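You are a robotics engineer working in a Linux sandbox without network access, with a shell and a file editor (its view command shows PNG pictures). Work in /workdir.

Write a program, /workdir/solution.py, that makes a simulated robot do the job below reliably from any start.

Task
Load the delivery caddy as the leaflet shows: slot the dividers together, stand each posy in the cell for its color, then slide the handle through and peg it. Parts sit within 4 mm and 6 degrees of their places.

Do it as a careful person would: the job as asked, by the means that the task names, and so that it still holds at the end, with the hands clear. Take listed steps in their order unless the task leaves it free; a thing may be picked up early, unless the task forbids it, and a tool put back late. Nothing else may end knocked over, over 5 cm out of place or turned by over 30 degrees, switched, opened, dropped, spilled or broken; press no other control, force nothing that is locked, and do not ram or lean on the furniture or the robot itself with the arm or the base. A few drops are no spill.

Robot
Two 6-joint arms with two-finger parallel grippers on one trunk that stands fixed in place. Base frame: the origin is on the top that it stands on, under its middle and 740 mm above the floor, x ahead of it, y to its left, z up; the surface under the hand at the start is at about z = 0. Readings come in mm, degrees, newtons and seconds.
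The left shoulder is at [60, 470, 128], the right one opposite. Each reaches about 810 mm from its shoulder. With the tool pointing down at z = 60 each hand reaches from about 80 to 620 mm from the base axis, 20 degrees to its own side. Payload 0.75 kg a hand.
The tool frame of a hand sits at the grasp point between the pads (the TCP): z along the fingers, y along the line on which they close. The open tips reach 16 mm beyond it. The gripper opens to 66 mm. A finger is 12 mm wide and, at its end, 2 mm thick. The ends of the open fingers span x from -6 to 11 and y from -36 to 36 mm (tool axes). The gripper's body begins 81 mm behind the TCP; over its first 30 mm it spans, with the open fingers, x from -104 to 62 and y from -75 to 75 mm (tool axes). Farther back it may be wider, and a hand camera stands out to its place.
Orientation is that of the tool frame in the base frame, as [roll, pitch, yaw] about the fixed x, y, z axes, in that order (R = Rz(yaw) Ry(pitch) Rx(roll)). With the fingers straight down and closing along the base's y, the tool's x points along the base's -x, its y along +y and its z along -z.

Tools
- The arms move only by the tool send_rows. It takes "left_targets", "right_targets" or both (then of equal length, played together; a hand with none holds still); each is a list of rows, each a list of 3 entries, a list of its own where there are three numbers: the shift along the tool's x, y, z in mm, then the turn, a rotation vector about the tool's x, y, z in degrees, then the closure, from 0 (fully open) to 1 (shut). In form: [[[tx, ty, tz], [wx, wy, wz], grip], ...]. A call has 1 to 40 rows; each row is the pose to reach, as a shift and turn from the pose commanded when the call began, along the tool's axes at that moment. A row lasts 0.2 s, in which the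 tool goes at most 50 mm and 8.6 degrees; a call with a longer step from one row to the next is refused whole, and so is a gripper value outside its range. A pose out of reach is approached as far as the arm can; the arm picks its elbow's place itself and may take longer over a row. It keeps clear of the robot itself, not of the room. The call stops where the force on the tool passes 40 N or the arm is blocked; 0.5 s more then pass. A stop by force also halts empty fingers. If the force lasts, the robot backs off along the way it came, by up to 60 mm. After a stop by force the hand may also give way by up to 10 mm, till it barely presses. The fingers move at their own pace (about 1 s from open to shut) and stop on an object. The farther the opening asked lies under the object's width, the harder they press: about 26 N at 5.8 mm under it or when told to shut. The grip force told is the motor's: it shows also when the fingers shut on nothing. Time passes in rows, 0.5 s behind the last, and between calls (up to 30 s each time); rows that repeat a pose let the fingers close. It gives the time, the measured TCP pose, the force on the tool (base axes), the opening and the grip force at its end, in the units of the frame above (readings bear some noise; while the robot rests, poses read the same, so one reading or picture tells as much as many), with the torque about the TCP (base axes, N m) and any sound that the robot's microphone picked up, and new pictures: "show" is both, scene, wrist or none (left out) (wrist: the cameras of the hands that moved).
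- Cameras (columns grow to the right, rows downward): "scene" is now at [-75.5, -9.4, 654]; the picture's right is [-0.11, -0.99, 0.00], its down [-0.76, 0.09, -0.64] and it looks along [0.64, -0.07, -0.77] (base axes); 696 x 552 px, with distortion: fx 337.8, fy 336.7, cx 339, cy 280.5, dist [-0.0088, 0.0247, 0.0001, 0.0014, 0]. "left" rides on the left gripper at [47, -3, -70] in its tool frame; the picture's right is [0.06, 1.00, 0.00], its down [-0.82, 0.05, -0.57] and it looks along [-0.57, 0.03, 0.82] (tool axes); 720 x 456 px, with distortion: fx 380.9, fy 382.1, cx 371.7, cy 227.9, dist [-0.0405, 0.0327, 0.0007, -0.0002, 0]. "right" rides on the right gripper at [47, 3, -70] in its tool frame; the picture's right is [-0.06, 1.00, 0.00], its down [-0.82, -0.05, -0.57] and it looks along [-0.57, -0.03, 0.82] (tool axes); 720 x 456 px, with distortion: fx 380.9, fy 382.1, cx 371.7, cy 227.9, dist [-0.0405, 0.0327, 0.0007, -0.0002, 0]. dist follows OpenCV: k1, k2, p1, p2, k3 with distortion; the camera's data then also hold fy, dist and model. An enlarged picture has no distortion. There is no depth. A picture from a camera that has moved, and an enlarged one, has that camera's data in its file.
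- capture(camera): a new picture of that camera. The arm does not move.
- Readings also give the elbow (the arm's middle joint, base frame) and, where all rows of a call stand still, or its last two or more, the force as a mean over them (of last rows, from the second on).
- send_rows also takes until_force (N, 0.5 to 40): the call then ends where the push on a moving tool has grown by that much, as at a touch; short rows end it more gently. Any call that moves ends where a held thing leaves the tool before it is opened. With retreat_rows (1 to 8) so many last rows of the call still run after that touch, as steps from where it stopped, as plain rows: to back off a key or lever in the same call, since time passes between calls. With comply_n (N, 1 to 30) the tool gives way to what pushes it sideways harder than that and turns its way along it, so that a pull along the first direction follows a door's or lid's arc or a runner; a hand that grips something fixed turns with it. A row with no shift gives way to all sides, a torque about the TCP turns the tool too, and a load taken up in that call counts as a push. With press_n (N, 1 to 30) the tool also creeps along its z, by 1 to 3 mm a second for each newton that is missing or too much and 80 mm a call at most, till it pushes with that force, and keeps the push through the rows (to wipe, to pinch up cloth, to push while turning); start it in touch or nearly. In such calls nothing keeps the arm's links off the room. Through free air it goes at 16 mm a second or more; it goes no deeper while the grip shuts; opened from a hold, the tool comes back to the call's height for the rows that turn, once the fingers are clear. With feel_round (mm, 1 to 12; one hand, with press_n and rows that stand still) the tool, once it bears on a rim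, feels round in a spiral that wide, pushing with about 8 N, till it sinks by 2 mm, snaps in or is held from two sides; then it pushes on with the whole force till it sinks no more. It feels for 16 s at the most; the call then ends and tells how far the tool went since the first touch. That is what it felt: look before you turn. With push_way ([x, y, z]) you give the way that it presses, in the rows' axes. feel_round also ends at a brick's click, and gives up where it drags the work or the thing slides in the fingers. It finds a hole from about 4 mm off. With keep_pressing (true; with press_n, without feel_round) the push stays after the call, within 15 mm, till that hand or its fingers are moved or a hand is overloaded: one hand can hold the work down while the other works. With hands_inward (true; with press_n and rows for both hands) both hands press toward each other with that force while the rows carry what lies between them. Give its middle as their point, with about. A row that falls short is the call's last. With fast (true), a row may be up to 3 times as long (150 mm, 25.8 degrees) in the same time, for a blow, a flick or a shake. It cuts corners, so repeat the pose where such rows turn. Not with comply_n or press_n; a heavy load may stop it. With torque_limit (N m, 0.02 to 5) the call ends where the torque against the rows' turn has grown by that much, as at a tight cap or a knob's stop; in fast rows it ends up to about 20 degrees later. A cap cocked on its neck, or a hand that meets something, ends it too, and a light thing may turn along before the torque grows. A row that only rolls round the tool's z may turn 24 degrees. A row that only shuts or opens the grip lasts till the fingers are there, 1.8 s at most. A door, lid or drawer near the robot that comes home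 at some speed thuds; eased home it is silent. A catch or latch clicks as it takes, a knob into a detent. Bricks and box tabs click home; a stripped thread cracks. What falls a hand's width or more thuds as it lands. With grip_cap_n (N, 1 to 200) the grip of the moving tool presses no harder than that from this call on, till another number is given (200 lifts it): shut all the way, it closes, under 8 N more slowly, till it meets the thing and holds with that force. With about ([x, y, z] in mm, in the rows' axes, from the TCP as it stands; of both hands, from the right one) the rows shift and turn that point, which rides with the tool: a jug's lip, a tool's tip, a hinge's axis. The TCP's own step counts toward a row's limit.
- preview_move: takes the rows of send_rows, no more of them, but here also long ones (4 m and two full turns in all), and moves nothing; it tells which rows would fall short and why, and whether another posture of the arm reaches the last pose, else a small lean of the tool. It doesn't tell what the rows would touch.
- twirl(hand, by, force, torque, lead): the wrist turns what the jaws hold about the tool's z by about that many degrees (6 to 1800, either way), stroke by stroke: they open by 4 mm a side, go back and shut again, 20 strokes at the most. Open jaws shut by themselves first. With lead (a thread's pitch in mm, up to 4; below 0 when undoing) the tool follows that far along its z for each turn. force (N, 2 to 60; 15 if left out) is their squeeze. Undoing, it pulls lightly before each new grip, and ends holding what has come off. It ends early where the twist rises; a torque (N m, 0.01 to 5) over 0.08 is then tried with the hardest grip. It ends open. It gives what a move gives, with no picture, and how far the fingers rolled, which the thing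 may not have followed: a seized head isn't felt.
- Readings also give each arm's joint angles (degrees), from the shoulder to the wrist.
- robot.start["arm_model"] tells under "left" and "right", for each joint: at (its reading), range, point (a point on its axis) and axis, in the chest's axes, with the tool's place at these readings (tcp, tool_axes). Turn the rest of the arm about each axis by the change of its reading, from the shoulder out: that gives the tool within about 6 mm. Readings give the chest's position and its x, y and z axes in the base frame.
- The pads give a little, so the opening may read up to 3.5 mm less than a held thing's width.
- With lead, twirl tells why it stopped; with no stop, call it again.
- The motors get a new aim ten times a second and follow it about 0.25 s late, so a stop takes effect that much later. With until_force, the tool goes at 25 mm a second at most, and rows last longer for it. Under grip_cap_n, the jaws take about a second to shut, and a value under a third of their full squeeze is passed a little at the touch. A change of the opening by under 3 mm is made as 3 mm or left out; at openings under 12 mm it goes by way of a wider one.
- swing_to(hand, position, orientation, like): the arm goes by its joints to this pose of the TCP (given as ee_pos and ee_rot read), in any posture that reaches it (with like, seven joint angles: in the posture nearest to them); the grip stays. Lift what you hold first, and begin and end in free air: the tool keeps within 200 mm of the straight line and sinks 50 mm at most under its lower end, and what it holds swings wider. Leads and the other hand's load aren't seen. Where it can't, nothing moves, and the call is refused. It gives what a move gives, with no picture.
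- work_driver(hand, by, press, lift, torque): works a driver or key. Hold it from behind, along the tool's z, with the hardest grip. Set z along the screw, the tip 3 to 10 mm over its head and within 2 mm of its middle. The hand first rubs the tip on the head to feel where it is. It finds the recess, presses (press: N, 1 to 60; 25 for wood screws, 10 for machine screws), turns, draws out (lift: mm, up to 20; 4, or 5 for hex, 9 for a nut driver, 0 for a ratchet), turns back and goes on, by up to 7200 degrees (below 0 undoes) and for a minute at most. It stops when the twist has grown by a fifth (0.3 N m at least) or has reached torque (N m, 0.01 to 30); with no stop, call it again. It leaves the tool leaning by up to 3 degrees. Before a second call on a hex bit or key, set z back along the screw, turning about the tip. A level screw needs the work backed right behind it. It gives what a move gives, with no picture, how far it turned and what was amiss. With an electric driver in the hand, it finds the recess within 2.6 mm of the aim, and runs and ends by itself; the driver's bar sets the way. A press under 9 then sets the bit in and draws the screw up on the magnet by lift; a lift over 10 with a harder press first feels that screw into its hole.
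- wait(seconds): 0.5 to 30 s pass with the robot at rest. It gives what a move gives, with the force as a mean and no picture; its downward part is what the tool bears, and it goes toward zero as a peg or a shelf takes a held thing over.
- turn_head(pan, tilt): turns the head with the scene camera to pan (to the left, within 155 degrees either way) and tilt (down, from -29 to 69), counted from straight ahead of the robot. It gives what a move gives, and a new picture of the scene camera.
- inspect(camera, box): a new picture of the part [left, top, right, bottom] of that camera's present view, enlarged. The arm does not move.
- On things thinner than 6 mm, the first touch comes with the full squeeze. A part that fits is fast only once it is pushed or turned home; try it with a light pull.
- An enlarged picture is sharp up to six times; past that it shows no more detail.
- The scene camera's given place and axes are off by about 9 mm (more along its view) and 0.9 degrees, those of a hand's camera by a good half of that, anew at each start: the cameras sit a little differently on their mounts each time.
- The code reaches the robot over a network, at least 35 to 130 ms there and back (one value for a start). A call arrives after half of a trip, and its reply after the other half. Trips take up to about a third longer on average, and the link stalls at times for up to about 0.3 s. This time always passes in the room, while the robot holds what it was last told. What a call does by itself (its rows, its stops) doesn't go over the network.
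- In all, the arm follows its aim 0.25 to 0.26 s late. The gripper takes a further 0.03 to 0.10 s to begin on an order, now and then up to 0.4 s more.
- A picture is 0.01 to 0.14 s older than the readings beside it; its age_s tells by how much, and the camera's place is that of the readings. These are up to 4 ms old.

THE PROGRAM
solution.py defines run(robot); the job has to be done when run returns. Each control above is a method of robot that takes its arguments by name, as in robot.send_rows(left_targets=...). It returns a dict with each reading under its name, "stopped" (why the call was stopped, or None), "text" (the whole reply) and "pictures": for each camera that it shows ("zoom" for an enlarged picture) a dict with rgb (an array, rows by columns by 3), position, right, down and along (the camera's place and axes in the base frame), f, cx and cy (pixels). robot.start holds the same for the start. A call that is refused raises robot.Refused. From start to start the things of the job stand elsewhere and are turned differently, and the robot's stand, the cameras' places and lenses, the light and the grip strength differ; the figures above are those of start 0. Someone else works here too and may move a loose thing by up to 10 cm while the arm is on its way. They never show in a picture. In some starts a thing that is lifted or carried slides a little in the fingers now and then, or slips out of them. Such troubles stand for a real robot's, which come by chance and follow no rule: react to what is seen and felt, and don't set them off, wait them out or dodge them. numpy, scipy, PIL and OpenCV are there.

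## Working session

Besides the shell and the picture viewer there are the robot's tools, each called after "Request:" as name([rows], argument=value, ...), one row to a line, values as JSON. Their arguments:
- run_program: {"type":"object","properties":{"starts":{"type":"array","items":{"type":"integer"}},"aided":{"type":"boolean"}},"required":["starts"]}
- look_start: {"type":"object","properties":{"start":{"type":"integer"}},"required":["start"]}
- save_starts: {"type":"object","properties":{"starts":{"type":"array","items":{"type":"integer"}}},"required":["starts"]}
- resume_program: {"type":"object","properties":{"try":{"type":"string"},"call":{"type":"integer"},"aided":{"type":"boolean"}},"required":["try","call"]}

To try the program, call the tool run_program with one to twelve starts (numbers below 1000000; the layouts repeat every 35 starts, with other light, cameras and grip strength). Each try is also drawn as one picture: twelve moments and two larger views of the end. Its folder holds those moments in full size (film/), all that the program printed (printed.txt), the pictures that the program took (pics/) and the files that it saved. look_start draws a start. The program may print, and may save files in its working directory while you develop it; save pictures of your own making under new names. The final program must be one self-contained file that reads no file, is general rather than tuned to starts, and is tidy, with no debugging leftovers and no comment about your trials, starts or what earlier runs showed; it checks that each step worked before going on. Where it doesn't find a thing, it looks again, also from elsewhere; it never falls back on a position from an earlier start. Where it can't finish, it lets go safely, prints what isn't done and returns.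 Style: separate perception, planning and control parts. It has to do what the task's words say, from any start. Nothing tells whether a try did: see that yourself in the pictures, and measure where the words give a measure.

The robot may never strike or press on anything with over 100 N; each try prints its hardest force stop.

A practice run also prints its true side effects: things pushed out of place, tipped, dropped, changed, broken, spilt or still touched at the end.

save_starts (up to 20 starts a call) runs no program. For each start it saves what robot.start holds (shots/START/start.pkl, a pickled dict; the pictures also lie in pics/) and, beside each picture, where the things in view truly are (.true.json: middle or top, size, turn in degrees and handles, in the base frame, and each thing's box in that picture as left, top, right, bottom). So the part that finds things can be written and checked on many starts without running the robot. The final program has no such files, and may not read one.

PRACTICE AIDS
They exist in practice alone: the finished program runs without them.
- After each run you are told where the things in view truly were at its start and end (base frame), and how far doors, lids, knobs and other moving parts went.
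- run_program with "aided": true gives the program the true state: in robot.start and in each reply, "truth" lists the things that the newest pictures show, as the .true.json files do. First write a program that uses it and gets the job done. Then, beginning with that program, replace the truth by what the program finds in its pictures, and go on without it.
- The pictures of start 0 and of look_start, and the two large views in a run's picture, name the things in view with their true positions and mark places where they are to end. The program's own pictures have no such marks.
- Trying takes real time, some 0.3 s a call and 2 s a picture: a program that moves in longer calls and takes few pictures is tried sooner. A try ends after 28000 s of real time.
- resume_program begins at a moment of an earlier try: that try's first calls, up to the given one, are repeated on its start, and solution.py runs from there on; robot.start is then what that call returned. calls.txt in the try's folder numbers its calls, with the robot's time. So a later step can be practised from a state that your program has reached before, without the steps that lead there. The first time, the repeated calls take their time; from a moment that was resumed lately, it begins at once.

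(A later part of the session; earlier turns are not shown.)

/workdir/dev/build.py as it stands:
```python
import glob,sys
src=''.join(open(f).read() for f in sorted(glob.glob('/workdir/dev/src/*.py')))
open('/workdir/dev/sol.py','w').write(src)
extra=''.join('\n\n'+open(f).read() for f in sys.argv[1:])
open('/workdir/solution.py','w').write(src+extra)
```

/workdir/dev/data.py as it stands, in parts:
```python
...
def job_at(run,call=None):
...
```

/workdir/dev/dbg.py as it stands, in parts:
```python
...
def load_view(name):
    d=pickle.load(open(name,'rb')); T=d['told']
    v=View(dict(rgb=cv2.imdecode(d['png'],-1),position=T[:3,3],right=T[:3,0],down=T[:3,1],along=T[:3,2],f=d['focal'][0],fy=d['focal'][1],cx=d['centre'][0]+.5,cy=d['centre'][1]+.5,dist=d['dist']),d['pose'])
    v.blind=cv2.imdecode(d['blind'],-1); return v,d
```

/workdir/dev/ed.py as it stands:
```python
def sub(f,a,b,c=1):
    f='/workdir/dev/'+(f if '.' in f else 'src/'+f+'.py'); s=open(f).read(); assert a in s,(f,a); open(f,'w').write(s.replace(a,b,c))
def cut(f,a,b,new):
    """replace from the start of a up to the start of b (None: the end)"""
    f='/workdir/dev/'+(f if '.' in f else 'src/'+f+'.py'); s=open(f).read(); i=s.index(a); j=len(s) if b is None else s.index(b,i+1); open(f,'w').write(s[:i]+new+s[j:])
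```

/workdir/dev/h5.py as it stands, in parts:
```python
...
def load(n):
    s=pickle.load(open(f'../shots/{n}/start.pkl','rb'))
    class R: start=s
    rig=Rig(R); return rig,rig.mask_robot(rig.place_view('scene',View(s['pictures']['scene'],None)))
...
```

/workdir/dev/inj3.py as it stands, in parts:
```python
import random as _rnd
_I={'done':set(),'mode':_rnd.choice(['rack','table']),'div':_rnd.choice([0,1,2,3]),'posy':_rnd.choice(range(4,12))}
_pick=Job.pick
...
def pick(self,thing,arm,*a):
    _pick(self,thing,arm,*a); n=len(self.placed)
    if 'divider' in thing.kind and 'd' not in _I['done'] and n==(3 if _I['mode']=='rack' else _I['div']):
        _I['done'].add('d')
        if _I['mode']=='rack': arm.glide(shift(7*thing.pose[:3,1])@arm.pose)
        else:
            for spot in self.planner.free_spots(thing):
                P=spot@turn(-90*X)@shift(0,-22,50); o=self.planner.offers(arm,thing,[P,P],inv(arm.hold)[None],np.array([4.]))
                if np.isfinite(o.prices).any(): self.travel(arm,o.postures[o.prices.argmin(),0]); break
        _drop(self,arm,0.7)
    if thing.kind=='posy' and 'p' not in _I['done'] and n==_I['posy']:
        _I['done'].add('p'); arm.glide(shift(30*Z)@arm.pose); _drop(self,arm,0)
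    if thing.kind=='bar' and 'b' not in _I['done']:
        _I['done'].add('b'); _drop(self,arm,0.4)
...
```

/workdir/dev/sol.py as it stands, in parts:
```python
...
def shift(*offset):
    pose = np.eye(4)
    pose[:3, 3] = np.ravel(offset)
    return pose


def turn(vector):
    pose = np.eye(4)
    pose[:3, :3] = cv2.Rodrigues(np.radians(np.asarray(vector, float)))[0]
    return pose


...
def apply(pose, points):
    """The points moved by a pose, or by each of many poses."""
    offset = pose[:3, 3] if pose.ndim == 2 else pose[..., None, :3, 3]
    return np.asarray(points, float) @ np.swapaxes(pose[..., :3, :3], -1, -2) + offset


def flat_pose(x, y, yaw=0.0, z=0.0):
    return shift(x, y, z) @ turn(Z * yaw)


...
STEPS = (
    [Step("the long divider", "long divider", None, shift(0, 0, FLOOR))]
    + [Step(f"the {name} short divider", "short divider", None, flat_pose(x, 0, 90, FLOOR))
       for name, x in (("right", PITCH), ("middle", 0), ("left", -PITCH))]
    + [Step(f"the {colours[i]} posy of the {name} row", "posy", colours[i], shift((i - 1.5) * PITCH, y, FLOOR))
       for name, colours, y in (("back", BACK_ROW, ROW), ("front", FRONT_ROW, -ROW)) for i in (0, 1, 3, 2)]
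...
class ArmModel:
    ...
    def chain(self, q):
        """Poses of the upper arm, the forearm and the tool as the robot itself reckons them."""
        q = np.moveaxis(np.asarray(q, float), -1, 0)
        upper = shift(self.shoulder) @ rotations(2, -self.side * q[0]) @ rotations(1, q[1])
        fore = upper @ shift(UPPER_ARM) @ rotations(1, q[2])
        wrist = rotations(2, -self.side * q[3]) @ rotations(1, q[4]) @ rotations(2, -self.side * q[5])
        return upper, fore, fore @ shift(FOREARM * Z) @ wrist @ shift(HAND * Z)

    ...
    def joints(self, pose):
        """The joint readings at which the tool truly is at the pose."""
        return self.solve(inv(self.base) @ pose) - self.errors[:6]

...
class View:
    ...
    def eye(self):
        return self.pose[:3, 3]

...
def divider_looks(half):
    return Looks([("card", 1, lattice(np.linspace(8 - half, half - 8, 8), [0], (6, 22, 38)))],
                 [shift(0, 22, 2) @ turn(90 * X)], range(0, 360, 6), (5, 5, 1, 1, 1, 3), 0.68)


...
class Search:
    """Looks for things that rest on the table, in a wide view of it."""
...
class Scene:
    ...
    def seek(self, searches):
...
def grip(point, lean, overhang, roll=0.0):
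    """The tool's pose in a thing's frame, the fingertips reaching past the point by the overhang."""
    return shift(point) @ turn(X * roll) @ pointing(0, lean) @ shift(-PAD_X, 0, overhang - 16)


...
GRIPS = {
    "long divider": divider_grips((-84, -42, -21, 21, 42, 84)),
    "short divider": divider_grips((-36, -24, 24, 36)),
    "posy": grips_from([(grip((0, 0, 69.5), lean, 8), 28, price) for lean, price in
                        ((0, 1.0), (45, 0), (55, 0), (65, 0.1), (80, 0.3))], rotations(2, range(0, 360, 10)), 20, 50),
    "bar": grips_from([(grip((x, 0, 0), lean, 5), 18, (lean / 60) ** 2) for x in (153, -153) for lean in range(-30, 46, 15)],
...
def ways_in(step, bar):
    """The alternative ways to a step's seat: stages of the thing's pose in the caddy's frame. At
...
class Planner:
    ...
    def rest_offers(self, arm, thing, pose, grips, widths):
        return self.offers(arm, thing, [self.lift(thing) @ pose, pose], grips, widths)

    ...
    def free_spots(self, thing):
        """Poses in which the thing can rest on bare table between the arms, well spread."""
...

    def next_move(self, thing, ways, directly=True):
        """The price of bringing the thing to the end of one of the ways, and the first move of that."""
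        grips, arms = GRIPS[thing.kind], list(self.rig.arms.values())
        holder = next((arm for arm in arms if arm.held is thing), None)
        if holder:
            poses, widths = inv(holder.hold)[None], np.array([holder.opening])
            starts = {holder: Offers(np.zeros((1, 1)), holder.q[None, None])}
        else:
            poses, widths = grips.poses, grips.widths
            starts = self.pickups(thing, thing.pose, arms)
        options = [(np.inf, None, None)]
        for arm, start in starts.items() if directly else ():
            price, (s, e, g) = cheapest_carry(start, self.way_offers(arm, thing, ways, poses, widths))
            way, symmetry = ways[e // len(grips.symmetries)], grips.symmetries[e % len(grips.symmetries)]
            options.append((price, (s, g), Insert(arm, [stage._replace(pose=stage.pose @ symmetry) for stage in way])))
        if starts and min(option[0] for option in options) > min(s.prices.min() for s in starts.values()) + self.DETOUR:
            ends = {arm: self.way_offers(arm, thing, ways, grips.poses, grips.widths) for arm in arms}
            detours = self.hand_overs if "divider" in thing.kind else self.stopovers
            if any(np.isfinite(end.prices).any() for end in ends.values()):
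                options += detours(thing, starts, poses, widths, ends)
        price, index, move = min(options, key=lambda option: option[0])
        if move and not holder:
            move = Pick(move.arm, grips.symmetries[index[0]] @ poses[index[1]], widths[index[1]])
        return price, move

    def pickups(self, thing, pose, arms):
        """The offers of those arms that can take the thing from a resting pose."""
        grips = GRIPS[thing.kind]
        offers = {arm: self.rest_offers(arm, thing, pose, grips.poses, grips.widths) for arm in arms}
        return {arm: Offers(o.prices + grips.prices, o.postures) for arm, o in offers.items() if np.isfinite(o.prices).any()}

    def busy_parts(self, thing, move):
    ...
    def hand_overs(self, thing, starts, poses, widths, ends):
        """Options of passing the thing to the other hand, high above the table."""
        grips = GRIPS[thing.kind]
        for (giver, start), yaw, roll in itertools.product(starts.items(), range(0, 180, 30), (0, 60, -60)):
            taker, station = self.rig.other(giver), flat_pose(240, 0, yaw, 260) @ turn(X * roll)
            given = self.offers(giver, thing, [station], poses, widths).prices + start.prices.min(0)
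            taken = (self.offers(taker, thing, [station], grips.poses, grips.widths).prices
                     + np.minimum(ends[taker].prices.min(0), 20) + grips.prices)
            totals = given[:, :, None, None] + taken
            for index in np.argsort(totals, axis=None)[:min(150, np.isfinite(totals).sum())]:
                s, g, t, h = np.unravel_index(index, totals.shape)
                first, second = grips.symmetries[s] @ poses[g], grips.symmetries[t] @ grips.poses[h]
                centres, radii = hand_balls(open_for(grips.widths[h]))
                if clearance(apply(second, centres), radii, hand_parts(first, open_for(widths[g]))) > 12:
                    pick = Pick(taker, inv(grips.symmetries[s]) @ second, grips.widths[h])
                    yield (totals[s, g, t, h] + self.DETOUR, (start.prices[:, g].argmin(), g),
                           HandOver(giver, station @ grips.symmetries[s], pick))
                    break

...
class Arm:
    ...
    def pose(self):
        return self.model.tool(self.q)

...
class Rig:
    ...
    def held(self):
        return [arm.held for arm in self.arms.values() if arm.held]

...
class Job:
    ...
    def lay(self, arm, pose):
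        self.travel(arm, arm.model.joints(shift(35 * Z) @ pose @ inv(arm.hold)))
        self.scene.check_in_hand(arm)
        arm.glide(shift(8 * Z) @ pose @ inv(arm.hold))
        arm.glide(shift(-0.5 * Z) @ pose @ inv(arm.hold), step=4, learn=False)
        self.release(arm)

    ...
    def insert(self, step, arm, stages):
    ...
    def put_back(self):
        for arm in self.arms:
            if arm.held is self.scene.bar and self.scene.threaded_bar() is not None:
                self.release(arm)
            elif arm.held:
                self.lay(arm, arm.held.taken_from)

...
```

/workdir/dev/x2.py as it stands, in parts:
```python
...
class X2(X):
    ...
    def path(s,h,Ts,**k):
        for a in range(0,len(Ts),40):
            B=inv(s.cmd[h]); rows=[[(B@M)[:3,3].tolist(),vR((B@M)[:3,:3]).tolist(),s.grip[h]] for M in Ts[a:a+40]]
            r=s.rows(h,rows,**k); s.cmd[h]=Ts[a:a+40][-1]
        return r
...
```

Request:
run_program(starts=[340,343,347,351,356,362], aided=true)

```text
start 340: the program ran to its end; ended at 970 s after 467 calls; force stops 0; side effects: none; picture: runs/025_start340/film.png
truly, at the start (base frame, mm): delivery caddy middle [336.0, 51.0, 87.0], turned -85.0 degrees; long divider middle [431.0, 373.0, 28.0], turned -14.0 degrees; short divider middle [350.0, 357.0, 28.0], turned -14.0 degrees; short divider middle [495.0, 320.0, 28.0], turned -14.0 degrees; short divider middle [413.0, 303.0, 28.0], turned -14.0 degrees; table posy middle [96.0, -272.0, 62.0], turned 27.0 degrees; table posy middle [312.0, -151.0, 62.0], turned -115.0 degrees; table posy middle [619.0, -297.0, 62.0], turned -30.0 degrees; table posy middle [213.0, -287.0, 62.0], turned -78.0 degrees; table posy middle [120.0, -171.0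, 62.0], turned -50.0 degrees; table posy middle [454.0, -288.0, 62.0], turned -86.0 degrees; table posy middle [466.0, -197.0, 62.0], turned -9.0 degrees; table posy middle [334.0, -325.0, 62.0], turned -82.0 degrees; handle bar middle [220.0, 30.0, 9.0], turned -90.0 degrees; handle peg middle [176.0, 44.0, 8.0], turned 87.0 degrees; handle peg middle [86.0, 228.0, 8.0], turned 3.0 degrees
truly, at the end (base frame, mm): delivery caddy middle [336.0, 51.0, 87.0], turned -85.0 degrees; long divider middle [336.0, 51.0, 32.0], turned -85.0 degrees; short divider middle [99.0, -65.0, 22.0], turned 45.0 degrees; short divider middle [336.0, 51.0, 32.0], turned 5.0 degrees; short divider middle [341.0, -12.0, 32.0], turned 5.0 degrees; table posy middle [96.0, -272.0, 62.0], turned 27.0 degrees; table posy middle [312.0, -151.0, 62.0], turned -115.0 degrees; table posy middle [619.0, -297.0, 62.0], turned -30.0 degrees; table posy middle [213.0, -287.0, 62.0], turned -78.0 degrees; table posy middle [120.0, -171.0, 62.0], turned -50.0 degrees; table posy middle [454.0, -288.0, 62.0], turned -86.0 degrees; table posy middle [466.0, -197.0, 62.0], turned -9.0 degrees; table posy middle [334.0, -325.0, 62.0], turned -82.0 degrees; handle bar middle [220.0, 30.0, 9.0], turned -90.0 degrees; handle peg middle [176.0, 44.0, 8.0], turned 87.0 degrees; handle peg middle [86.0, 228.0, 8.0], turned 3.0 degrees
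8 setbacks; Not done: the left short divider, the yellow posy of the back row, the pink posy of the back row, th done 465 255 1188 (0.96, 900)

start 343: the program ran to its end; ended at 841 s after 630 calls; force stops 0; side effects: none; picture: runs/025_start343/film.png
truly, at the start (base frame, mm): delivery caddy middle [336.0, -19.0, 87.0], turned -89.0 degrees; long divider middle [400.0, 281.0, 28.0], turned 0.0 degrees; short divider middle [325.0, 245.0, 28.0], turned 0.0 degrees; short divider middle [475.0, 245.0, 28.0], turned 0.0 degrees; short divider middle [400.0, 209.0, 28.0], turned 0.0 degrees; table posy middle [406.0, -217.0, 62.0], turned -79.0 degrees; table posy middle [425.0, -367.0, 62.0], turned 167.0 degrees; table posy middle [570.0, -350.0, 62.0], turned -157.0 degrees; table posy middle [138.0, -138.0, 62.0], turned -53.0 degrees; table posy middle [334.0, -369.0, 62.0], turned 77.0 degrees; table posy middle [485.0, -260.0, 62.0], turned -90.0 degrees; table posy middle [463.0, -35.0, 62.0], turned -102.0 degrees; table posy middle [133.0, -291.0, 62.0], turned -84.0 degrees; handle bar middle [223.0, -70.0, 9.0], turned 95.0 degrees; handle peg middle [170.0, 150.0, 8.0], turned 47.0 degrees; handle peg middle [456.0, 341.0, 8.0], turned 45.0 degrees
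truly, at the end (base frame, mm): delivery caddy middle [337.0, -19.0, 87.0], turned -89.0 degrees; long divider middle [337.0, -19.0, 32.0], turned -89.0 degrees; short divider middle [337.0, -83.0, 32.0], turned 1.0 degrees; short divider middle [336.0, 44.0, 32.0], turned 1.0 degrees; short divider middle [337.0, -20.0, 32.0], turned 1.0 degrees; table posy middle [370.0, 14.0, 72.0], turned -69.0 degrees; table posy middle [369.0, -49.0, 72.0], turned 159.0 degrees; table posy middle [307.0, -50.0, 72.0], turned -145.0 degrees; table posy middle [307.0, -114.0, 72.0], turned -21.0 degrees; table posy middle [366.0, 77.0, 72.0], turned 90.0 degrees; table posy middle [304.0, 75.0, 72.0], turned -39.0 degrees; table posy middle [305.0, 11.0, 72.0], turned 7.0 degrees; table posy middle [370.0, -112.0, 72.0], turned -123.0 degrees; handle bar middle [337.0, -19.0, 151.0], turned 91.0 degrees; handle peg middle [333.0, 127.0, 157.0], turned -8.0 degrees; handle peg middle [340.0, -165.0, 157.0], turned -164.0 degrees
3 setbacks; The caddy is loaded. done 624 258 1143 (0.91, 753)

start 347: the program ran to its end; ended at 699 s after 416 calls; force stops 0; side effects: none; picture: runs/025_start347/film.png
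truly, at the start (base frame, mm): delivery caddy middle [333.0, -54.0, 87.0], turned -94.0 degrees; long divider middle [467.0, 298.0, 28.0], turned -3.0 degrees; short divider middle [390.0, 266.0, 28.0], turned -3.0 degrees; short divider middle [540.0, 259.0, 28.0], turned -3.0 degrees; short divider middle [463.0, 226.0, 28.0], turned -3.0 degrees; table posy middle [447.0, -364.0, 62.0], turned -52.0 degrees; table posy middle [112.0, -88.0, 62.0], turned 116.0 degrees; table posy middle [598.0, -385.0, 62.0], turned -136.0 degrees; table posy middle [76.0, -222.0, 62.0], turned 158.0 degrees; table posy middle [176.0, -379.0, 62.0], turned -148.0 degrees; table posy middle [439.0, -282.0, 62.0], turned -97.0 degrees; table posy middle [465.0, -178.0, 62.0], turned -82.0 degrees; table posy middle [323.0, -273.0, 62.0], turned 111.0 degrees; handle bar middle [220.0, 163.0, 9.0], turned 1.0 degrees; handle peg middle [244.0, 323.0, 8.0], turned -160.0 degrees; handle peg middle [184.0, 51.0, 8.0], turned -166.0 degrees
truly, at the end (base frame, mm): delivery caddy middle [333.0, -54.0, 87.0], turned -94.0 degrees; long divider middle [333.0, -54.0, 32.0], turned -94.0 degrees; short divider middle [150.0, -9.0, 22.0], turned 180.0 degrees; short divider middle [333.0, -54.0, 32.0], turned -4.0 degrees; short divider middle [329.0, -118.0, 32.0], turned 176.0 degrees; table posy middle [447.0, -364.0, 62.0], turned -52.0 degrees; table posy middle [112.0, -88.0, 62.0], turned 116.0 degrees; table posy middle [598.0, -385.0, 62.0], turned -136.0 degrees; table posy middle [76.0, -222.0, 62.0], turned 158.0 degrees; table posy middle [176.0, -379.0, 62.0], turned -148.0 degrees; table posy middle [439.0, -282.0, 62.0], turned -97.0 degrees; table posy middle [465.0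, -178.0, 62.0], turned -82.0 degrees; table posy middle [323.0, -273.0, 62.0], turned 111.0 degrees; handle bar middle [220.0, 163.0, 9.0], turned 1.0 degrees; handle peg middle [244.0, 323.0, 8.0], turned -160.0 degrees; handle peg middle [184.0, 51.0, 8.0], turned -166.0 degrees
8 setbacks; Not done: the left short divider, the yellow posy of the back row, the pink posy of the back row, th done 414 212 935 (0.94, 844)

start 351: the program ran to its end; ended at 827 s after 606 calls; force stops 0; side effects: none; picture: runs/025_start351/film.png
truly, at the start (base frame, mm): delivery caddy middle [377.0, 38.0, 87.0], turned -83.0 degrees; long divider middle [409.0, 358.0, 28.0], turned -11.0 degrees; short divider middle [329.0, 337.0, 28.0], turned -11.0 degrees; short divider middle [476.0, 309.0, 28.0], turned -11.0 degrees; short divider middle [395.0, 288.0, 28.0], turned -11.0 degrees; table posy middle [373.0, -313.0, 62.0], turned -93.0 degrees; table posy middle [572.0, -256.0, 62.0], turned -81.0 degrees; table posy middle [475.0, -321.0, 62.0], turned -174.0 degrees; table posy middle [120.0, -158.0, 62.0], turned -153.0 degrees; table posy middle [251.0, -368.0, 62.0], turned -171.0 degrees; table posy middle [428.0, -180.0, 62.0], turned -101.0 degrees; table posy middle [247.0, -218.0, 62.0], turned 168.0 degrees; table posy middle [341.0, -174.0, 62.0], turned -57.0 degrees; handle bar middle [238.0, 27.0, 9.0], turned 93.0 degrees; handle peg middle [167.0, 33.0, 8.0], turned -47.0 degrees; handle peg middle [197.0, 105.0, 8.0], turned -108.0 degrees
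truly, at the end (base frame, mm): delivery caddy middle [377.0, 38.0, 87.0], turned -83.0 degrees; long divider middle [377.0, 38.0, 32.0], turned -83.0 degrees; short divider middle [370.0, 101.0, 32.0], turned 7.0 degrees; short divider middle [377.0, 38.0, 32.0], turned 7.0 degrees; short divider middle [385.0, -25.0, 32.0], turned 7.0 degrees; table posy middle [406.0, 73.0, 72.0], turned -16.0 degrees; table posy middle [342.0, 66.0, 72.0], turned -25.0 degrees; table posy middle [351.0, 4.0, 72.0], turned -171.0 degrees; table posy middle [399.0, 137.0, 72.0], turned 154.0 degrees; table posy middle [356.0, -59.0, 72.0], turned -164.0 degrees; table posy middle [336.0, 128.0, 72.0], turned -93.0 degrees; table posy middle [412.0, 11.0, 72.0], turned -175.0 degrees; table posy middle [420.0, -51.0, 72.0], turned -70.0 degrees; handle bar middle [378.0, 38.0, 151.0], turned 97.0 degrees; handle peg middle [360.0, 182.0, 157.0], turned 7.0 degrees; handle peg middle [396.0, -106.0, 157.0], turned -173.0 degrees
3 setbacks; The caddy is loaded. done 600 258 1108 (0.9, 444)

start 356: the program ran to its end; ended at 1502 s after 1085 calls; force stops 0; side effects: cd short is still touched; picture: runs/025_start356/film.png
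truly, at the start (base frame, mm): delivery caddy middle [398.0, 57.0, 87.0], turned -86.0 degrees; long divider middle [389.0, 345.0, 28.0], turned 5.0 degrees; short divider middle [317.0, 303.0, 28.0], turned 5.0 degrees; short divider middle [466.0, 315.0, 28.0], turned 5.0 degrees; short divider middle [394.0, 273.0, 28.0], turned 5.0 degrees; table posy middle [104.0, -121.0, 62.0], turned 148.0 degrees; table posy middle [454.0, -146.0, 62.0], turned 170.0 degrees; table posy middle [323.0, -330.0, 62.0], turned 163.0 degrees; table posy middle [499.0, -296.0, 62.0], turned -104.0 degrees; table posy middle [69.0, -208.0, 62.0], turned 23.0 degrees; table posy middle [410.0, -278.0, 62.0], turned -175.0 degrees; table posy middle [368.0, -147.0, 62.0], turned 163.0 degrees; table posy middle [170.0, -227.0, 62.0], turned -107.0 degrees; handle bar middle [268.0, 9.0, 9.0], turned -97.0 degrees; handle peg middle [131.0, 118.0, 8.0], turned -153.0 degrees; handle peg middle [302.0, 415.0, 8.0], turned 36.0 degrees
truly, at the end (base frame, mm): delivery caddy middle [398.0, 57.0, 87.0], turned -86.0 degrees; long divider middle [398.0, 57.0, 32.0], turned -86.0 degrees; short divider middle [402.0, -6.0, 32.0], turned 4.0 degrees; short divider middle [398.0, 57.0, 32.0], turned 4.0 degrees; short divider middle [208.0, -463.0, 282.0], turned 180.0 degrees; table posy middle [104.0, -121.0, 62.0], turned 148.0 degrees; table posy middle [454.0, -146.0, 62.0], turned 170.0 degrees; table posy middle [323.0, -330.0, 62.0], turned 163.0 degrees; table posy middle [499.0, -296.0, 62.0], turned -104.0 degrees; table posy middle [69.0, -208.0, 62.0], turned 23.0 degrees; table posy middle [410.0, -278.0, 62.0], turned -175.0 degrees; table posy middle [368.0, -147.0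, 62.0], turned 163.0 degrees; table posy middle [170.0, -227.0, 62.0], turned -107.0 degrees; handle bar middle [268.0, 9.0, 9.0], turned -97.0 degrees; handle peg middle [131.0, 118.0, 8.0], turned -153.0 degrees; handle peg middle [302.0, 415.0, 8.0], turned 36.0 degrees
7 setbacks; Not done: the left short divider, the yellow posy of the back row, the pink posy of the back row, th done 1083 489 1997 (0.92, 427)

start 362: the program ran to its end; ended at 954 s after 642 calls; force stops 0; side effects: none; picture: runs/025_start362/film.png
truly, at the start (base frame, mm): delivery caddy middle [303.0, 1.0, 87.0], turned -103.0 degrees; long divider middle [376.0, 293.0, 28.0], turned -5.0 degrees; short divider middle [298.0, 264.0, 28.0], turned -5.0 degrees; short divider middle [448.0, 252.0, 28.0], turned -5.0 degrees; short divider middle [370.0, 222.0, 28.0], turned -5.0 degrees; table posy middle [108.0, -176.0, 62.0], turned 86.0 degrees; table posy middle [242.0, -212.0, 62.0], turned 44.0 degrees; table posy middle [372.0, -311.0, 62.0], turned 88.0 degrees; table posy middle [139.0, -291.0, 62.0], turned -45.0 degrees; table posy middle [279.0, -355.0, 62.0], turned 122.0 degrees; table posy middle [511.0, -301.0, 62.0], turned -145.0 degrees; table posy middle [485.0, -421.0, 62.0], turned 96.0 degrees; table posy middle [-1.0, -322.0, 62.0], turned 170.0 degrees; handle bar middle [179.0, -33.0, 9.0], turned -90.0 degrees; handle peg middle [124.0, 83.0, 8.0], turned -146.0 degrees; handle peg middle [125.0, 336.0, 8.0], turned -153.0 degrees
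truly, at the end (base frame, mm): delivery caddy middle [302.0, 1.0, 87.0], turned -103.0 degrees; long divider middle [302.0, 2.0, 32.0], turned 77.0 degrees; short divider middle [287.0, -60.0, 32.0], turned -13.0 degrees; short divider middle [316.0, 63.0, 32.0], turned -13.0 degrees; short divider middle [302.0, 2.0, 32.0], turned -13.0 degrees; table posy middle [339.0, 24.0, 72.0], turned 123.0 degrees; table posy middle [279.0, 40.0, 72.0], turned -144.0 degrees; table posy middle [313.0, -98.0, 72.0], turned 86.0 degrees; table posy middle [356.0, 86.0, 72.0], turned -88.0 degrees; table posy middle [249.0, -83.0, 72.0], turned 128.0 degrees; table posy middle [293.0, 103.0, 72.0], turned -78.0 degrees; table posy middle [326.0, -37.0, 72.0], turned 134.0 degrees; table posy middle [264.0, -22.0, 72.0], turned 56.0 degrees; handle bar middle [302.0, 2.0, 151.0], turned -103.0 degrees; handle peg middle [335.0, 143.0, 157.0], turned -22.0 degrees; handle peg middle [268.0, -140.0, 157.0], turned 92.0 degrees
4 setbacks; The caddy is loaded. done 636 274 1320 (0.91, 376)
```

```bash
cd /workdir; for n in 343 351 362; do echo $n; grep -E "INJECT|Setback|NOT FOUND|WIGGLE|update|HandOver" runs/025_start$n/out.txt | cut -c1-170 | head -16; done; echo 356; grep -A70 INJECT runs/025_start356/out.txt | grep -v "stage" | cut -c1-170 | head -60; tail -12 runs/025_start356/out.txt | cut -c1-170
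```

```text
343
   update 1 lost [] moved []
!! INJECT drop short divider rack
Setback: the short divider slipped out of the left hand.
   update 4 lost [] moved [('short divider', [487.0, 255.0, 7.0])]
!! INJECT drop pink posy rack
Setback: the pink posy slipped out of the right hand.
   update 7 lost [] moved [('pink posy', [414.0, -214.0, 1.0])]
!! INJECT drop bar rack
Setback: the bar slipped out of the right hand.
   update 10 lost [] moved [('bar', [232.0, -74.0, 9.0])]
351
   update 1 lost [] moved []
!! INJECT drop short divider rack
Setback: the short divider slipped out of the left hand.
   update 4 lost [] moved [('short divider', [314.0, 354.0, 8.0])]
!! INJECT drop purple posy rack
Setback: the purple posy slipped out of the right hand.
   update 7 lost ['purple posy'] moved []
   update 8 lost [] moved [('purple posy', [454.0, -314.0, 1.0])]
!! INJECT drop bar rack
Setback: the bar slipped out of the left hand.
   update 11 lost [] moved [('bar', [234.0, 8.0, 9.0])]
362
   update 1 lost [] moved []
!! INJECT drop long divider table
Setback: the long divider slipped out of the left hand.
   update 4 lost [] moved [('long divider', [373.0, 284.0, 6.0])]
!! INJECT drop white posy table
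Setback: the white posy slipped out of the right hand.
   update 7 lost [] moved [('white posy', [292.0, -290.0, 26.0])]
!! INJECT drop bar table
Setback: the bar slipped out of the left hand.
   update 10 lost [] moved [('bar', [178.0, -42.0, 9.0])]
   NOT FOUND peg [(0.04, 6), (0.17, 18)] call 577 o 92 
Setback: the peg is not where it was expected.
   update 13 lost [] moved [('peg', [174.0, 348.0, 8.0])]
356
!! INJECT drop short divider rack
Setback: the short divider slipped out of the left hand.
   RECOVER False call 161
   update 4 lost [] moved [('short divider', [382.0, 278.0, 19.0])]
== the left short divider t 265.6 real 428 call 171
  plan short divider [382. 278.  19.] 39.7 Pick left lean 90 at 26 (0.4s) call 171
   find short divider q0.89 n323 d [-27.3  13.9   0.5  -0.5   0.7   0.1]  o 19
   find short divider q0.99 n81 d [-0.3  0.1  0.1  0.   0.  -0.2]  o 20
   grip 281.0 left [380.  316.9  35.8] F [4.8, -2.0, -0.3] o 42.8 33.0  
  plan short divider [354. 294.  70.] 34.2 HandOver left  (0.4s) call 180
   find short divider q0.92 n409 d [-0.3  0.2 -1.9 -0.2 -0.9 -0. ]  o 21
   find short divider q0.90 n224 d [ 0.   0.2 -0.3 -0.1  0.  -0.1]  o 22
   find short divider q0.97 n78 d [-0.6  0.5 -0.3 -0.   0.  -0. ]  o 23
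   grip 305.6 right [266.2 -36.  282.4] F [-0.8, -3.8, 0.4] o 2.8 32.6  
  plan short divider [240.  -1. 262.] 37.2 HandOver right  (0.3s) call 196
   find short divider q0.96 n382 d [ 0.4  0.1  0.4  0.4 -0.   1.1]  o 24
   find short divider q0.91 n328 d [ 0.1 -0.1 -0.7  0.   0.1  0. ]  o 25
   find short divider q0.93 n120 d [-0.2 -0.5 -0.7  0.  -0.1 -0.1]  o 26
   grip 324.9 left [214.3 -11.  285.4] F [1.8, -0.2, 3.8] o 42.8 32.8  
  plan short divider [240.  -0. 260.] 34.1 HandOver left  (0.3s) call 209
   find short divider q0.88 n245 d [ 0.2 -0.3  0.6 -0.3  0.3 -0.3]  o 27
   find short divider q0.90 n212 d [ 0.3 -0.1 -0.1 -0.   0.   0.1]  o 28
   find short divider q0.97 n77 d [-0.   0.2 -0.1 -0.   0.  -0. ]  o 29
   grip 345.4 right [269.  -35.4 282.3] F [-1.1, -2.6, 0.3] o 2.8 32.8  
  plan short divider [242.   1. 262.] 37.2 HandOver right  (0.3s) call 224
   find short divider q0.95 n378 d [ 0.  -0.3  0.2 -0.   0.1  0.2]  o 30
   find short divider q0.97 n381 d [ 0.1  0.1 -0.5  0.   0.   0. ]  o 31
   find short divider q0.98 n157 d [ 0.  -0.1 -0.1  0.  -0.1  0. ]  o 32
   grip 369.6 left [217.2 -12.3 281.6] F [-1.9, 4.2, -0.3] o 42.8 33.0  
  plan short divider [239.  -1. 259.] 34.2 HandOver left  (0.3s) call 242
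   find short divider q0.94 n308 d [-0.3  0.2  0.6  0.3 -0.1  0.6]  o 33
   find short divider q0.95 n302 d [-0.3  0.1  0.4  0.1 -0.   0.1]  o 34
   find short divider q0.99 n144 d [-0.5  0.6 -0.3  0.   0.   0. ]  o 35
   grip 387.0 right [265.  -37.3 281.3] F [-3.4, -5.7, 0.1] o 2.8 33.5  
  plan short divider [239.  -1. 261.] 37.2 HandOver right  (0.4s) call 255
   find short divider q0.95 n374 d [ 0.3 -0.2 -0.2  0.4  0.1  0.7]  o 36
   find short divider q0.89 n320 d [ 0.1  0.  -0.4  0.   0.1 -0. ]  o 37
   find short divider q0.97 n123 d [-0.1 -0.5 -0.7  0.  -0.1 -0.1]  o 38
   grip 407.4 left [212.5 -12.1 283.9] F [0.1, 1.9, 1.9] o 42.8 32.8  
  plan short divider [239.  -1. 259.] 34.1 HandOver left  (0.3s) call 269
   find short divider q0.92 n253 d [ 0.4 -0.4  0.2 -0.4  0.4 -0. ]  o 39
   find short divider q0.95 n294 d [-0.4 -0.2  0.6  0.3  0.1 -0.2]  o 40
   find short divider q0.95 n138 d [ 0.  -0.1  0.1  0.1  0.  -0. ]  o 41
   grip 424.3 right [265.  -37.4 277.7] F [-2.7, -6.5, 1.0] o 2.8 33.0  
  plan short divider [239.  -0. 257.] 37.2 HandOver right  (0.2s) call 282
   find short divider q0.95 n375 d [ 0.1 -0.1 -0.3  0.5  0.2  0.6]  o 42
   find short divider q0.91 n323 d [ 0.4  0.1 -0.3  0.  -0.1  0. ]  o 43
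   find short divider q0.96 n122 d [-0.2 -0.4 -0.4  0.  -0.1 -0.1]  o 44
   grip 443.0 left [213.3 -10.2 282. ] F [0.6, -0.7, 4.0] o 42.8 32.8  
  plan short divider [239.   1. 256.] 34.2 HandOver left  (0.3s) call 295
   find short divider q0.90 n260 d [ 0.2 -0.3  0.2 -0.3  0.2  0.3]  o 45
   find short divider q0.94 n234 d [ 0.3 -0.1  0.1  0.  -0.   0. ]  o 46
   find short divider q0.90 n74 d [-0.   0.2 -0.1 -0.   0.   0. ]  o 47
   grip 462.3 right [266.8 -36.7 281.9] F [0.8, 0.8, 4.2] o 2.8 32.9  
Setback: the left short divider gets no nearer to its place.
   RECOVER True call 310
   update 7 lost [] moved []
   update 8 lost [] moved []
== the left short divider t 481.1 real 699 call 326
  plan short divider [ 182. -471.  267.] 37.2 HandOver right  (0.2s) call 326
   find short divider q0.95 n372 d [ 0.  -0.2 -0.2 -0.   0.1 -0.1]  o 193
   find short divider q0.99 n157 d [ 0.1 -0.3 -0.4  0.  -0.1  0. ]  o 194
   grip 1472.7 left [220.7 -12.6 282.6] F [-2.5, 4.6, 0.7] o 42.8 32.3  
  plan short divider [241.  -2. 258.] 34.2 HandOver left  (0.2s) call 1068
   find short divider q0.87 n306 d [ 0.   0.1  0.1  0.3  0.1 -0.4]  o 195
   find short divider q0.92 n242 d [-0.1  0.1  0.3 -0.1 -0.   0.2]  o 196
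   find short divider q1.00 n82 d [-0.6  0.3 -0.2  0.  -0.  -0. ]  o 197
   grip 1490.0 right [270.9 -36.  278. ] F [-1.5, -6.4, -0.4] o 2.8 32.8  
Setback: the left short divider gets no nearer to its place.
Giving up: too many setbacks.
Not done: the left short divider, the yellow posy of the back row, the pink posy of the back row, the purple posy of the back row, the white posy of the back row, the pin
done 1083 489 1997 (0.92, 427)
```

```bash
cd /workdir/dev; cat > _e.py <<'EOF'
from ed import *
sub('f_find','''[shift(0, 22, 2) @ turn(90 * X)], range(0, 360, 6)''','''[np.eye(4), shift(0, 22, 2) @ turn(90 * X)], range(0, 360, 6)''')
sub('g_plan','''        grips = GRIPS[thing.kind]
        for (giver, start), yaw''','''        grips = GRIPS[thing.kind]
        # A hand that will have to give the thing back should leave as much of it free as it can.
        giving_back = 40 - np.abs(grips.poses @ [0, 0, -100, 1])[:, 0] / 6
        for (giver, start), yaw''')
sub('g_plan','''np.minimum(ends[taker].prices.min(0), 20) + grips.prices)''','''np.minimum(ends[taker].prices.min(0), giving_back) + grips.prices)''')
sub('g_plan','''    def next_move(self''','''    def resting_place(self, arm):
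        """Where the arm can set down what it holds: in its old place, or else on bare table."""
        thing = arm.held
        for spot in [thing.taken_from, *self.free_spots(thing)]:
            prices = self.rest_offers(arm, thing, spot, inv(arm.hold)[None], np.array([arm.opening])).prices
            if np.isfinite(prices).any():
                return spot @ GRIPS[thing.kind].symmetries[prices.argmin()]
        return thing.taken_from

    def next_move(self''')
sub('i_job','self.lay(arm, arm.held.taken_from)','self.lay(arm, self.planner.resting_place(arm))')
EOF
python3 _e.py; python3 build.py dbg.py; cat > _t.py <<'EOF'
from data import *
import time
def setq(job,a,q):
    T=a.model.chain(q)[2]; r=job.rig.readings; r[a.hand+'_ee_pos']=T[:3,3]; r[a.hand+'_ee_rot']=Rotation.from_matrix(T[:3,:3]).as_euler('xyz',degrees=True); r[a.hand+'_joint angles']=np.insert(q,2,0)
def sim(job,t,step):
    out=[]
    for a in job.arms: a.held=None
    for _ in range(6):
        p,m=job.planner.next_move(t,ways_in(step,None))
        if m is None: out.append('None'); break
        out.append(f'{type(m).__name__} {m.arm.hand[0]} {p:.0f}')
        if isinstance(m,Insert): break
        if isinstance(m,HandOver): t.pose=m.pose; m.arm.held=None; m=m.pick
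        m.arm.held=t; m.arm.hold=inv(m.grip); setq(job,m.arm,m.arm.model.joints(t.pose@m.grip)); job.rig.readings[m.arm.hand+'_opening']=m.width
        out[-1]+=f' w{m.width:.0f} x{(m.grip@[0,0,-100,1])[0]:.0f}'
    return out
job=job_at('025_start356',171); t=next(t for t in job.scene.kit[15:] if t.carrier is None); P=t.pose
for st in (3,2,1):
    for Q in (P,flat_pose(150,0,30)@shift(0,22,2)@turn(90*X)):
        t.pose=Q; print(st,sim(job,t,STEPS[st]))
    if st>1: o=job.placed[STEPS[st-1].name]; o.pose=None
for n in (340,347):
    run=f'/workdir/runs/025_start{n}'; S,_=pickle.load(open(run+'/states.pkl','rb')); k=next(k for k in sorted(S) if any(p is None for p,s,c in S[k]['kit'][14:]))
    for ns in ((2,3,4),(5,)):
        job=job_at(os.path.basename(run),k); t=next(t for t in job.scene.kit[14:] if t.pose is None)
        job.scene.seek([Search(load_view(f'{run}/view{i}.pkl')[0]) for i in ns]); print(n,ns,None if t.pose is None else (apply(t.pose,(0,0,22)).round(),t.pose[2,2].round(1),sim(job,t,STEPS[3])))
EOF
python3 _t.py
```

```text
3 ['Pick l 40 w44 x-22', 'HandOver l 34 w4 x128', 'HandOver r 4 w4 x-76', 'Insert l 1']
3 ['Pick r 18 w44 x-22', 'HandOver r 15 w4 x76', 'Insert l 1']
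2 ['Pick l 20 w44 x-22', 'HandOver l 15 w4 x76', 'Insert r 1']
2 ['Pick r 18 w44 x26', 'HandOver r 14 w4 x-54', 'Insert l 2']
1 ['Pick l 20 w44 x-22', 'HandOver l 15 w4 x76', 'Insert r 1']
1 ['Pick l 18 w44 x22', 'HandOver l 15 w4 x-76', 'Insert r 1']
340 (2, 3, 4) (array([ 86., -74.,  22.]), np.float64(1.0), ['Pick l 2 w4 x62', 'Insert l 1'])
340 (5,) (array([ 96., -64.,  22.]), np.float64(1.0), ['Pick l 2 w4 x-62', 'Insert l 1'])
347 (2, 3, 4) (array([161.,  -3.,  22.]), np.float64(1.0), ['Pick l 3 w4 x76', 'Insert l 1'])
347 (5,) None
```

```bash
cd /workdir/dev; sed -i "s/_rnd.choice(\['rack','table'\])/_rnd.choice(['rack','rack','table'])/; s/shift(7\*thing.pose\[:3,1\])@arm.pose)/thing.pose@shift(0,9,0)@turn(12*X)@inv(arm.hold))/" inj3.py; grep -n "rack" inj3.py; python3 build.py dbg.py trace.py inj3.py
```

```text
2:_I={'done':set(),'mode':_rnd.choice(['rack','rack','table']),'div':_rnd.choice([0,1,2,3]),'posy':_rnd.choice(range(4,12))}
10:    if 'divider' in thing.kind and 'd' not in _I['done'] and n==(3 if _I['mode']=='rack' else _I['div']):
12:        if _I['mode']=='rack': arm.glide(thing.pose@shift(0,9,0)@turn(12*X)@inv(arm.hold))
```

Request:
run_program(starts=[340,347,356,311,343], aided=true)

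```text
start 340: the program ran to its end; ended at 851 s after 637 calls; force stops 0; side effects: none; picture: runs/026_start340/film.png
truly, at the start (base frame, mm): delivery caddy middle [336.0, 51.0, 87.0], turned -85.0 degrees; long divider middle [431.0, 373.0, 28.0], turned -14.0 degrees; short divider middle [350.0, 357.0, 28.0], turned -14.0 degrees; short divider middle [495.0, 320.0, 28.0], turned -14.0 degrees; short divider middle [413.0, 303.0, 28.0], turned -14.0 degrees; table posy middle [96.0, -272.0, 62.0], turned 27.0 degrees; table posy middle [312.0, -151.0, 62.0], turned -115.0 degrees; table posy middle [619.0, -297.0, 62.0], turned -30.0 degrees; table posy middle [213.0, -287.0, 62.0], turned -78.0 degrees; table posy middle [120.0, -171.0, 62.0], turned -50.0 degrees; table posy middle [454.0, -288.0, 62.0], turned -86.0 degrees; table posy middle [466.0, -197.0, 62.0], turned -9.0 degrees; table posy middle [334.0, -325.0, 62.0], turned -82.0 degrees; handle bar middle [220.0, 30.0, 9.0], turned -90.0 degrees; handle peg middle [176.0, 44.0, 8.0], turned 87.0 degrees; handle peg middle [86.0, 228.0, 8.0], turned 3.0 degrees
truly, at the end (base frame, mm): delivery caddy middle [336.0, 51.0, 87.0], turned -85.0 degrees; long divider middle [336.0, 51.0, 32.0], turned -85.0 degrees; short divider middle [336.0, 52.0, 32.0], turned 5.0 degrees; short divider middle [342.0, -12.0, 32.0], turned 5.0 degrees; short divider middle [330.0, 114.0, 32.0], turned 5.0 degrees; table posy middle [297.0, 142.0, 72.0], turned 103.0 degrees; table posy middle [371.0, 25.0, 72.0], turned -109.0 degrees; table posy middle [375.0, -39.0, 72.0], turned -54.0 degrees; table posy middle [312.0, -44.0, 72.0], turned -82.0 degrees; table posy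 middle [359.0, 148.0, 72.0], turned -121.0 degrees; table posy middle [365.0, 87.0, 72.0], turned -38.0 degrees; table posy middle [301.0, 79.0, 72.0], turned 37.0 degrees; table posy middle [308.0, 18.0, 72.0], turned 116.0 degrees; handle bar middle [336.0, 51.0, 151.0], turned -85.0 degrees; handle peg middle [347.0, -94.0, 157.0], turned -161.0 degrees; handle peg middle [324.0, 196.0, 157.0], turned 21.0 degrees
3 setbacks; The caddy is loaded. done 631 264 977 (0.91, 753)

start 347: the program ran to its end; ended at 852 s after 613 calls; force stops 0; side effects: none; picture: runs/026_start347/film.png
truly, at the start (base frame, mm): delivery caddy middle [333.0, -54.0, 87.0], turned -94.0 degrees; long divider middle [467.0, 298.0, 28.0], turned -3.0 degrees; short divider middle [390.0, 266.0, 28.0], turned -3.0 degrees; short divider middle [540.0, 259.0, 28.0], turned -3.0 degrees; short divider middle [463.0, 226.0, 28.0], turned -3.0 degrees; table posy middle [447.0, -364.0, 62.0], turned -52.0 degrees; table posy middle [112.0, -88.0, 62.0], turned 116.0 degrees; table posy middle [598.0, -385.0, 62.0], turned -136.0 degrees; table posy middle [76.0, -222.0, 62.0], turned 158.0 degrees; table posy middle [176.0, -379.0, 62.0], turned -148.0 degrees; table posy middle [439.0, -282.0, 62.0], turned -97.0 degrees; table posy middle [465.0, -178.0, 62.0], turned -82.0 degrees; table posy middle [323.0, -273.0, 62.0], turned 111.0 degrees; handle bar middle [220.0, 163.0, 9.0], turned 1.0 degrees; handle peg middle [244.0, 323.0, 8.0], turned -160.0 degrees; handle peg middle [184.0, 51.0, 8.0], turned -166.0 degrees
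truly, at the end (base frame, mm): delivery caddy middle [333.0, -54.0, 87.0], turned -94.0 degrees; long divider middle [332.0, -54.0, 32.0], turned -94.0 degrees; short divider middle [328.0, -118.0, 32.0], turned 176.0 degrees; short divider middle [337.0, 10.0, 32.0], turned -4.0 degrees; short divider middle [332.0, -54.0, 32.0], turned -4.0 degrees; table posy middle [366.0, -24.0, 72.0], turned -16.0 degrees; table posy middle [362.0, -87.0, 72.0], turned 112.0 degrees; table posy middle [299.0, -83.0, 72.0], turned -149.0 degrees; table posy middle [371.0, 38.0, 72.0], turned 104.0 degrees; table posy middle [295.0, -146.0, 72.0], turned -122.0 degrees; table posy middle [309.0, 43.0, 72.0], turned -61.0 degrees; table posy middle [304.0, -21.0, 72.0], turned -116.0 degrees; table posy middle [359.0, -151.0, 72.0], turned 58.0 degrees; handle bar middle [333.0, -54.0, 151.0], turned -94.0 degrees; handle peg middle [324.0, -200.0, 157.0], turned -140.0 degrees; handle peg middle [343.0, 91.0, 157.0], turned -5.0 degrees
3 setbacks; The caddy is loaded. done 607 264 967 (0.93, 384)

start 356: the program ran to its end; ended at 313 s after 247 calls; force stops 0; side effects: none; picture: runs/026_start356/film.png
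truly, at the start (base frame, mm): delivery caddy middle [398.0, 57.0, 87.0], turned -86.0 degrees; long divider middle [389.0, 345.0, 28.0], turned 5.0 degrees; short divider middle [317.0, 303.0, 28.0], turned 5.0 degrees; short divider middle [466.0, 315.0, 28.0], turned 5.0 degrees; short divider middle [394.0, 273.0, 28.0], turned 5.0 degrees; table posy middle [104.0, -121.0, 62.0], turned 148.0 degrees; table posy middle [454.0, -146.0, 62.0], turned 170.0 degrees; table posy middle [323.0, -330.0, 62.0], turned 163.0 degrees; table posy middle [499.0, -296.0, 62.0], turned -104.0 degrees; table posy middle [69.0, -208.0, 62.0], turned 23.0 degrees; table posy middle [410.0, -278.0, 62.0], turned -175.0 degrees; table posy middle [368.0, -147.0, 62.0], turned 163.0 degrees; table posy middle [170.0, -227.0, 62.0], turned -107.0 degrees; handle bar middle [268.0, 9.0, 9.0], turned -97.0 degrees; handle peg middle [131.0, 118.0, 8.0], turned -153.0 degrees; handle peg middle [302.0, 415.0, 8.0], turned 36.0 degrees
truly, at the end (base frame, mm): delivery caddy middle [397.0, 58.0, 87.0], turned -86.0 degrees; long divider middle [397.0, 58.0, 32.0], turned -86.0 degrees; short divider middle [401.0, -5.0, 32.0], turned 4.0 degrees; short divider middle [397.0, 59.0, 32.0], turned 4.0 degrees; short divider middle [398.0, 237.0, 2.0], turned 3.0 degrees; table posy middle [104.0, -121.0, 62.0], turned 148.0 degrees; table posy middle [454.0, -146.0, 62.0], turned 170.0 degrees; table posy middle [323.0, -330.0, 62.0], turned 163.0 degrees; table posy middle [499.0, -296.0, 62.0], turned -104.0 degrees; table posy middle [69.0, -208.0, 62.0], turned 23.0 degrees; table posy middle [410.0, -278.0, 62.0], turned -175.0 degrees; table posy middle [368.0, -147.0,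 62.0], turned 163.0 degrees; table posy middle [170.0, -227.0, 62.0], turned -107.0 degrees; handle bar middle [268.0, 9.0, 9.0], turned -97.0 degrees; handle peg middle [131.0, 118.0, 8.0], turned -153.0 degrees; handle peg middle [302.0, 415.0, 8.0], turned 36.0 degrees
7 setbacks; Not done: the left short divider, the yellow posy of the back row, the pink posy of the back row, th done 245 132 394 (0.91, 649)

start 311: the program ran to its end; ended at 1410 s after 758 calls; force stops 0; side effects: cd posy is still touched; picture: runs/026_start311/film.png
truly, at the start (base frame, mm): delivery caddy middle [351.0, 44.0, 87.0], turned -90.0 degrees; long divider middle [412.0, 343.0, 28.0], turned 2.0 degrees; short divider middle [338.0, 304.0, 28.0], turned 2.0 degrees; short divider middle [488.0, 309.0, 28.0], turned 2.0 degrees; short divider middle [415.0, 271.0, 28.0], turned 2.0 degrees; table posy middle [583.0, -265.0, 62.0], turned 105.0 degrees; table posy middle [166.0, -163.0, 62.0], turned -91.0 degrees; table posy middle [366.0, -259.0, 62.0], turned -16.0 degrees; table posy middle [137.0, 184.0, 62.0], turned 1.0 degrees; table posy middle [433.0, -178.0, 62.0], turned 110.0 degrees; table posy middle [489.0, -328.0, 62.0], turned 14.0 degrees; table posy middle [165.0, 101.0, 62.0], turned -55.0 degrees; table posy middle [241.0, -340.0, 62.0], turned -178.0 degrees; handle bar middle [234.0, -67.0, 9.0], turned -89.0 degrees; handle peg middle [366.0, 404.0, 8.0], turned -96.0 degrees; handle peg middle [481.0, 202.0, 8.0], turned 152.0 degrees
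truly, at the end (base frame, mm): delivery caddy middle [350.0, 44.0, 87.0], turned -90.0 degrees; long divider middle [350.0, 44.0, 32.0], turned -90.0 degrees; short divider middle [350.0, -19.0, 32.0], turned 0.0 degrees; short divider middle [350.0, 107.0, 32.0], turned 180.0 degrees; short divider middle [350.0, 44.0, 32.0], turned 0.0 degrees; table posy middle [319.0, 138.0, 72.0], turned -174.0 degrees; table posy middle [382.0, 13.0, 72.0], turned -91.0 degrees; table posy middle [380.0, -50.0, 72.0], turned -36.0 degrees; table posy middle [382.0, 138.0, 72.0], turned 36.0 degrees; table posy middle [318.0, -50.0, 72.0], turned 65.0 degrees; table posy middle [381.0, 78.0, 72.0], turned 104.0 degrees; table posy middle [318.0, 76.0, 72.0], turned -56.0 degrees; table posy middle [189.0, -373.0, 60.0], turned 152.0 degrees; handle bar middle [234.0, -67.0, 9.0], turned -89.0 degrees; handle peg middle [366.0, 404.0, 8.0], turned -96.0 degrees; handle peg middle [481.0, 202.0, 8.0], turned 152.0 degrees
8 setbacks; Not done: the purple posy of the front row, the handle, the left peg, the right peg done 754 366 1506 (0.93, 680)

start 343: the program ran to its end; ended at 847 s after 640 calls; force stops 0; side effects: none; picture: runs/026_start343/film.png
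truly, at the start (base frame, mm): delivery caddy middle [336.0, -19.0, 87.0], turned -89.0 degrees; long divider middle [400.0, 281.0, 28.0], turned 0.0 degrees; short divider middle [325.0, 245.0, 28.0], turned 0.0 degrees; short divider middle [475.0, 245.0, 28.0], turned 0.0 degrees; short divider middle [400.0, 209.0, 28.0], turned 0.0 degrees; table posy middle [406.0, -217.0, 62.0], turned -79.0 degrees; table posy middle [425.0, -367.0, 62.0], turned 167.0 degrees; table posy middle [570.0, -350.0, 62.0], turned -157.0 degrees; table posy middle [138.0, -138.0, 62.0], turned -53.0 degrees; table posy middle [334.0, -369.0, 62.0], turned 77.0 degrees; table posy middle [485.0, -260.0, 62.0], turned -90.0 degrees; table posy middle [463.0, -35.0, 62.0], turned -102.0 degrees; table posy middle [133.0, -291.0, 62.0], turned -84.0 degrees; handle bar middle [223.0, -70.0, 9.0], turned 95.0 degrees; handle peg middle [170.0, 150.0, 8.0], turned 47.0 degrees; handle peg middle [456.0, 341.0, 8.0], turned 45.0 degrees
truly, at the end (base frame, mm): delivery caddy middle [336.0, -18.0, 87.0], turned -89.0 degrees; long divider middle [336.0, -18.0, 32.0], turned -89.0 degrees; short divider middle [337.0, -82.0, 32.0], turned 1.0 degrees; short divider middle [334.0, 45.0, 32.0], turned 1.0 degrees; short divider middle [337.0, -18.0, 32.0], turned 1.0 degrees; table posy middle [367.0, 13.0, 72.0], turned -57.0 degrees; table posy middle [370.0, -49.0, 72.0], turned 168.0 degrees; table posy middle [305.0, -51.0, 72.0], turned -136.0 degrees; table posy middle [305.0, -113.0, 72.0], turned -24.0 degrees; table posy middle [366.0, 78.0, 72.0], turned 89.0 degrees; table posy middle [304.0, 77.0, 72.0], turned -39.0 degrees; table posy middle [302.0, 12.0, 72.0],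 turned 4.0 degrees; table posy middle [369.0, -112.0, 72.0], turned -103.0 degrees; handle bar middle [335.0, -19.0, 151.0], turned 91.0 degrees; handle peg middle [334.0, 127.0, 157.0], turned -13.0 degrees; handle peg middle [337.0, -164.0, 157.0], turned -164.0 degrees
3 setbacks; The caddy is loaded. done 634 270 946 (0.9, 768)
```

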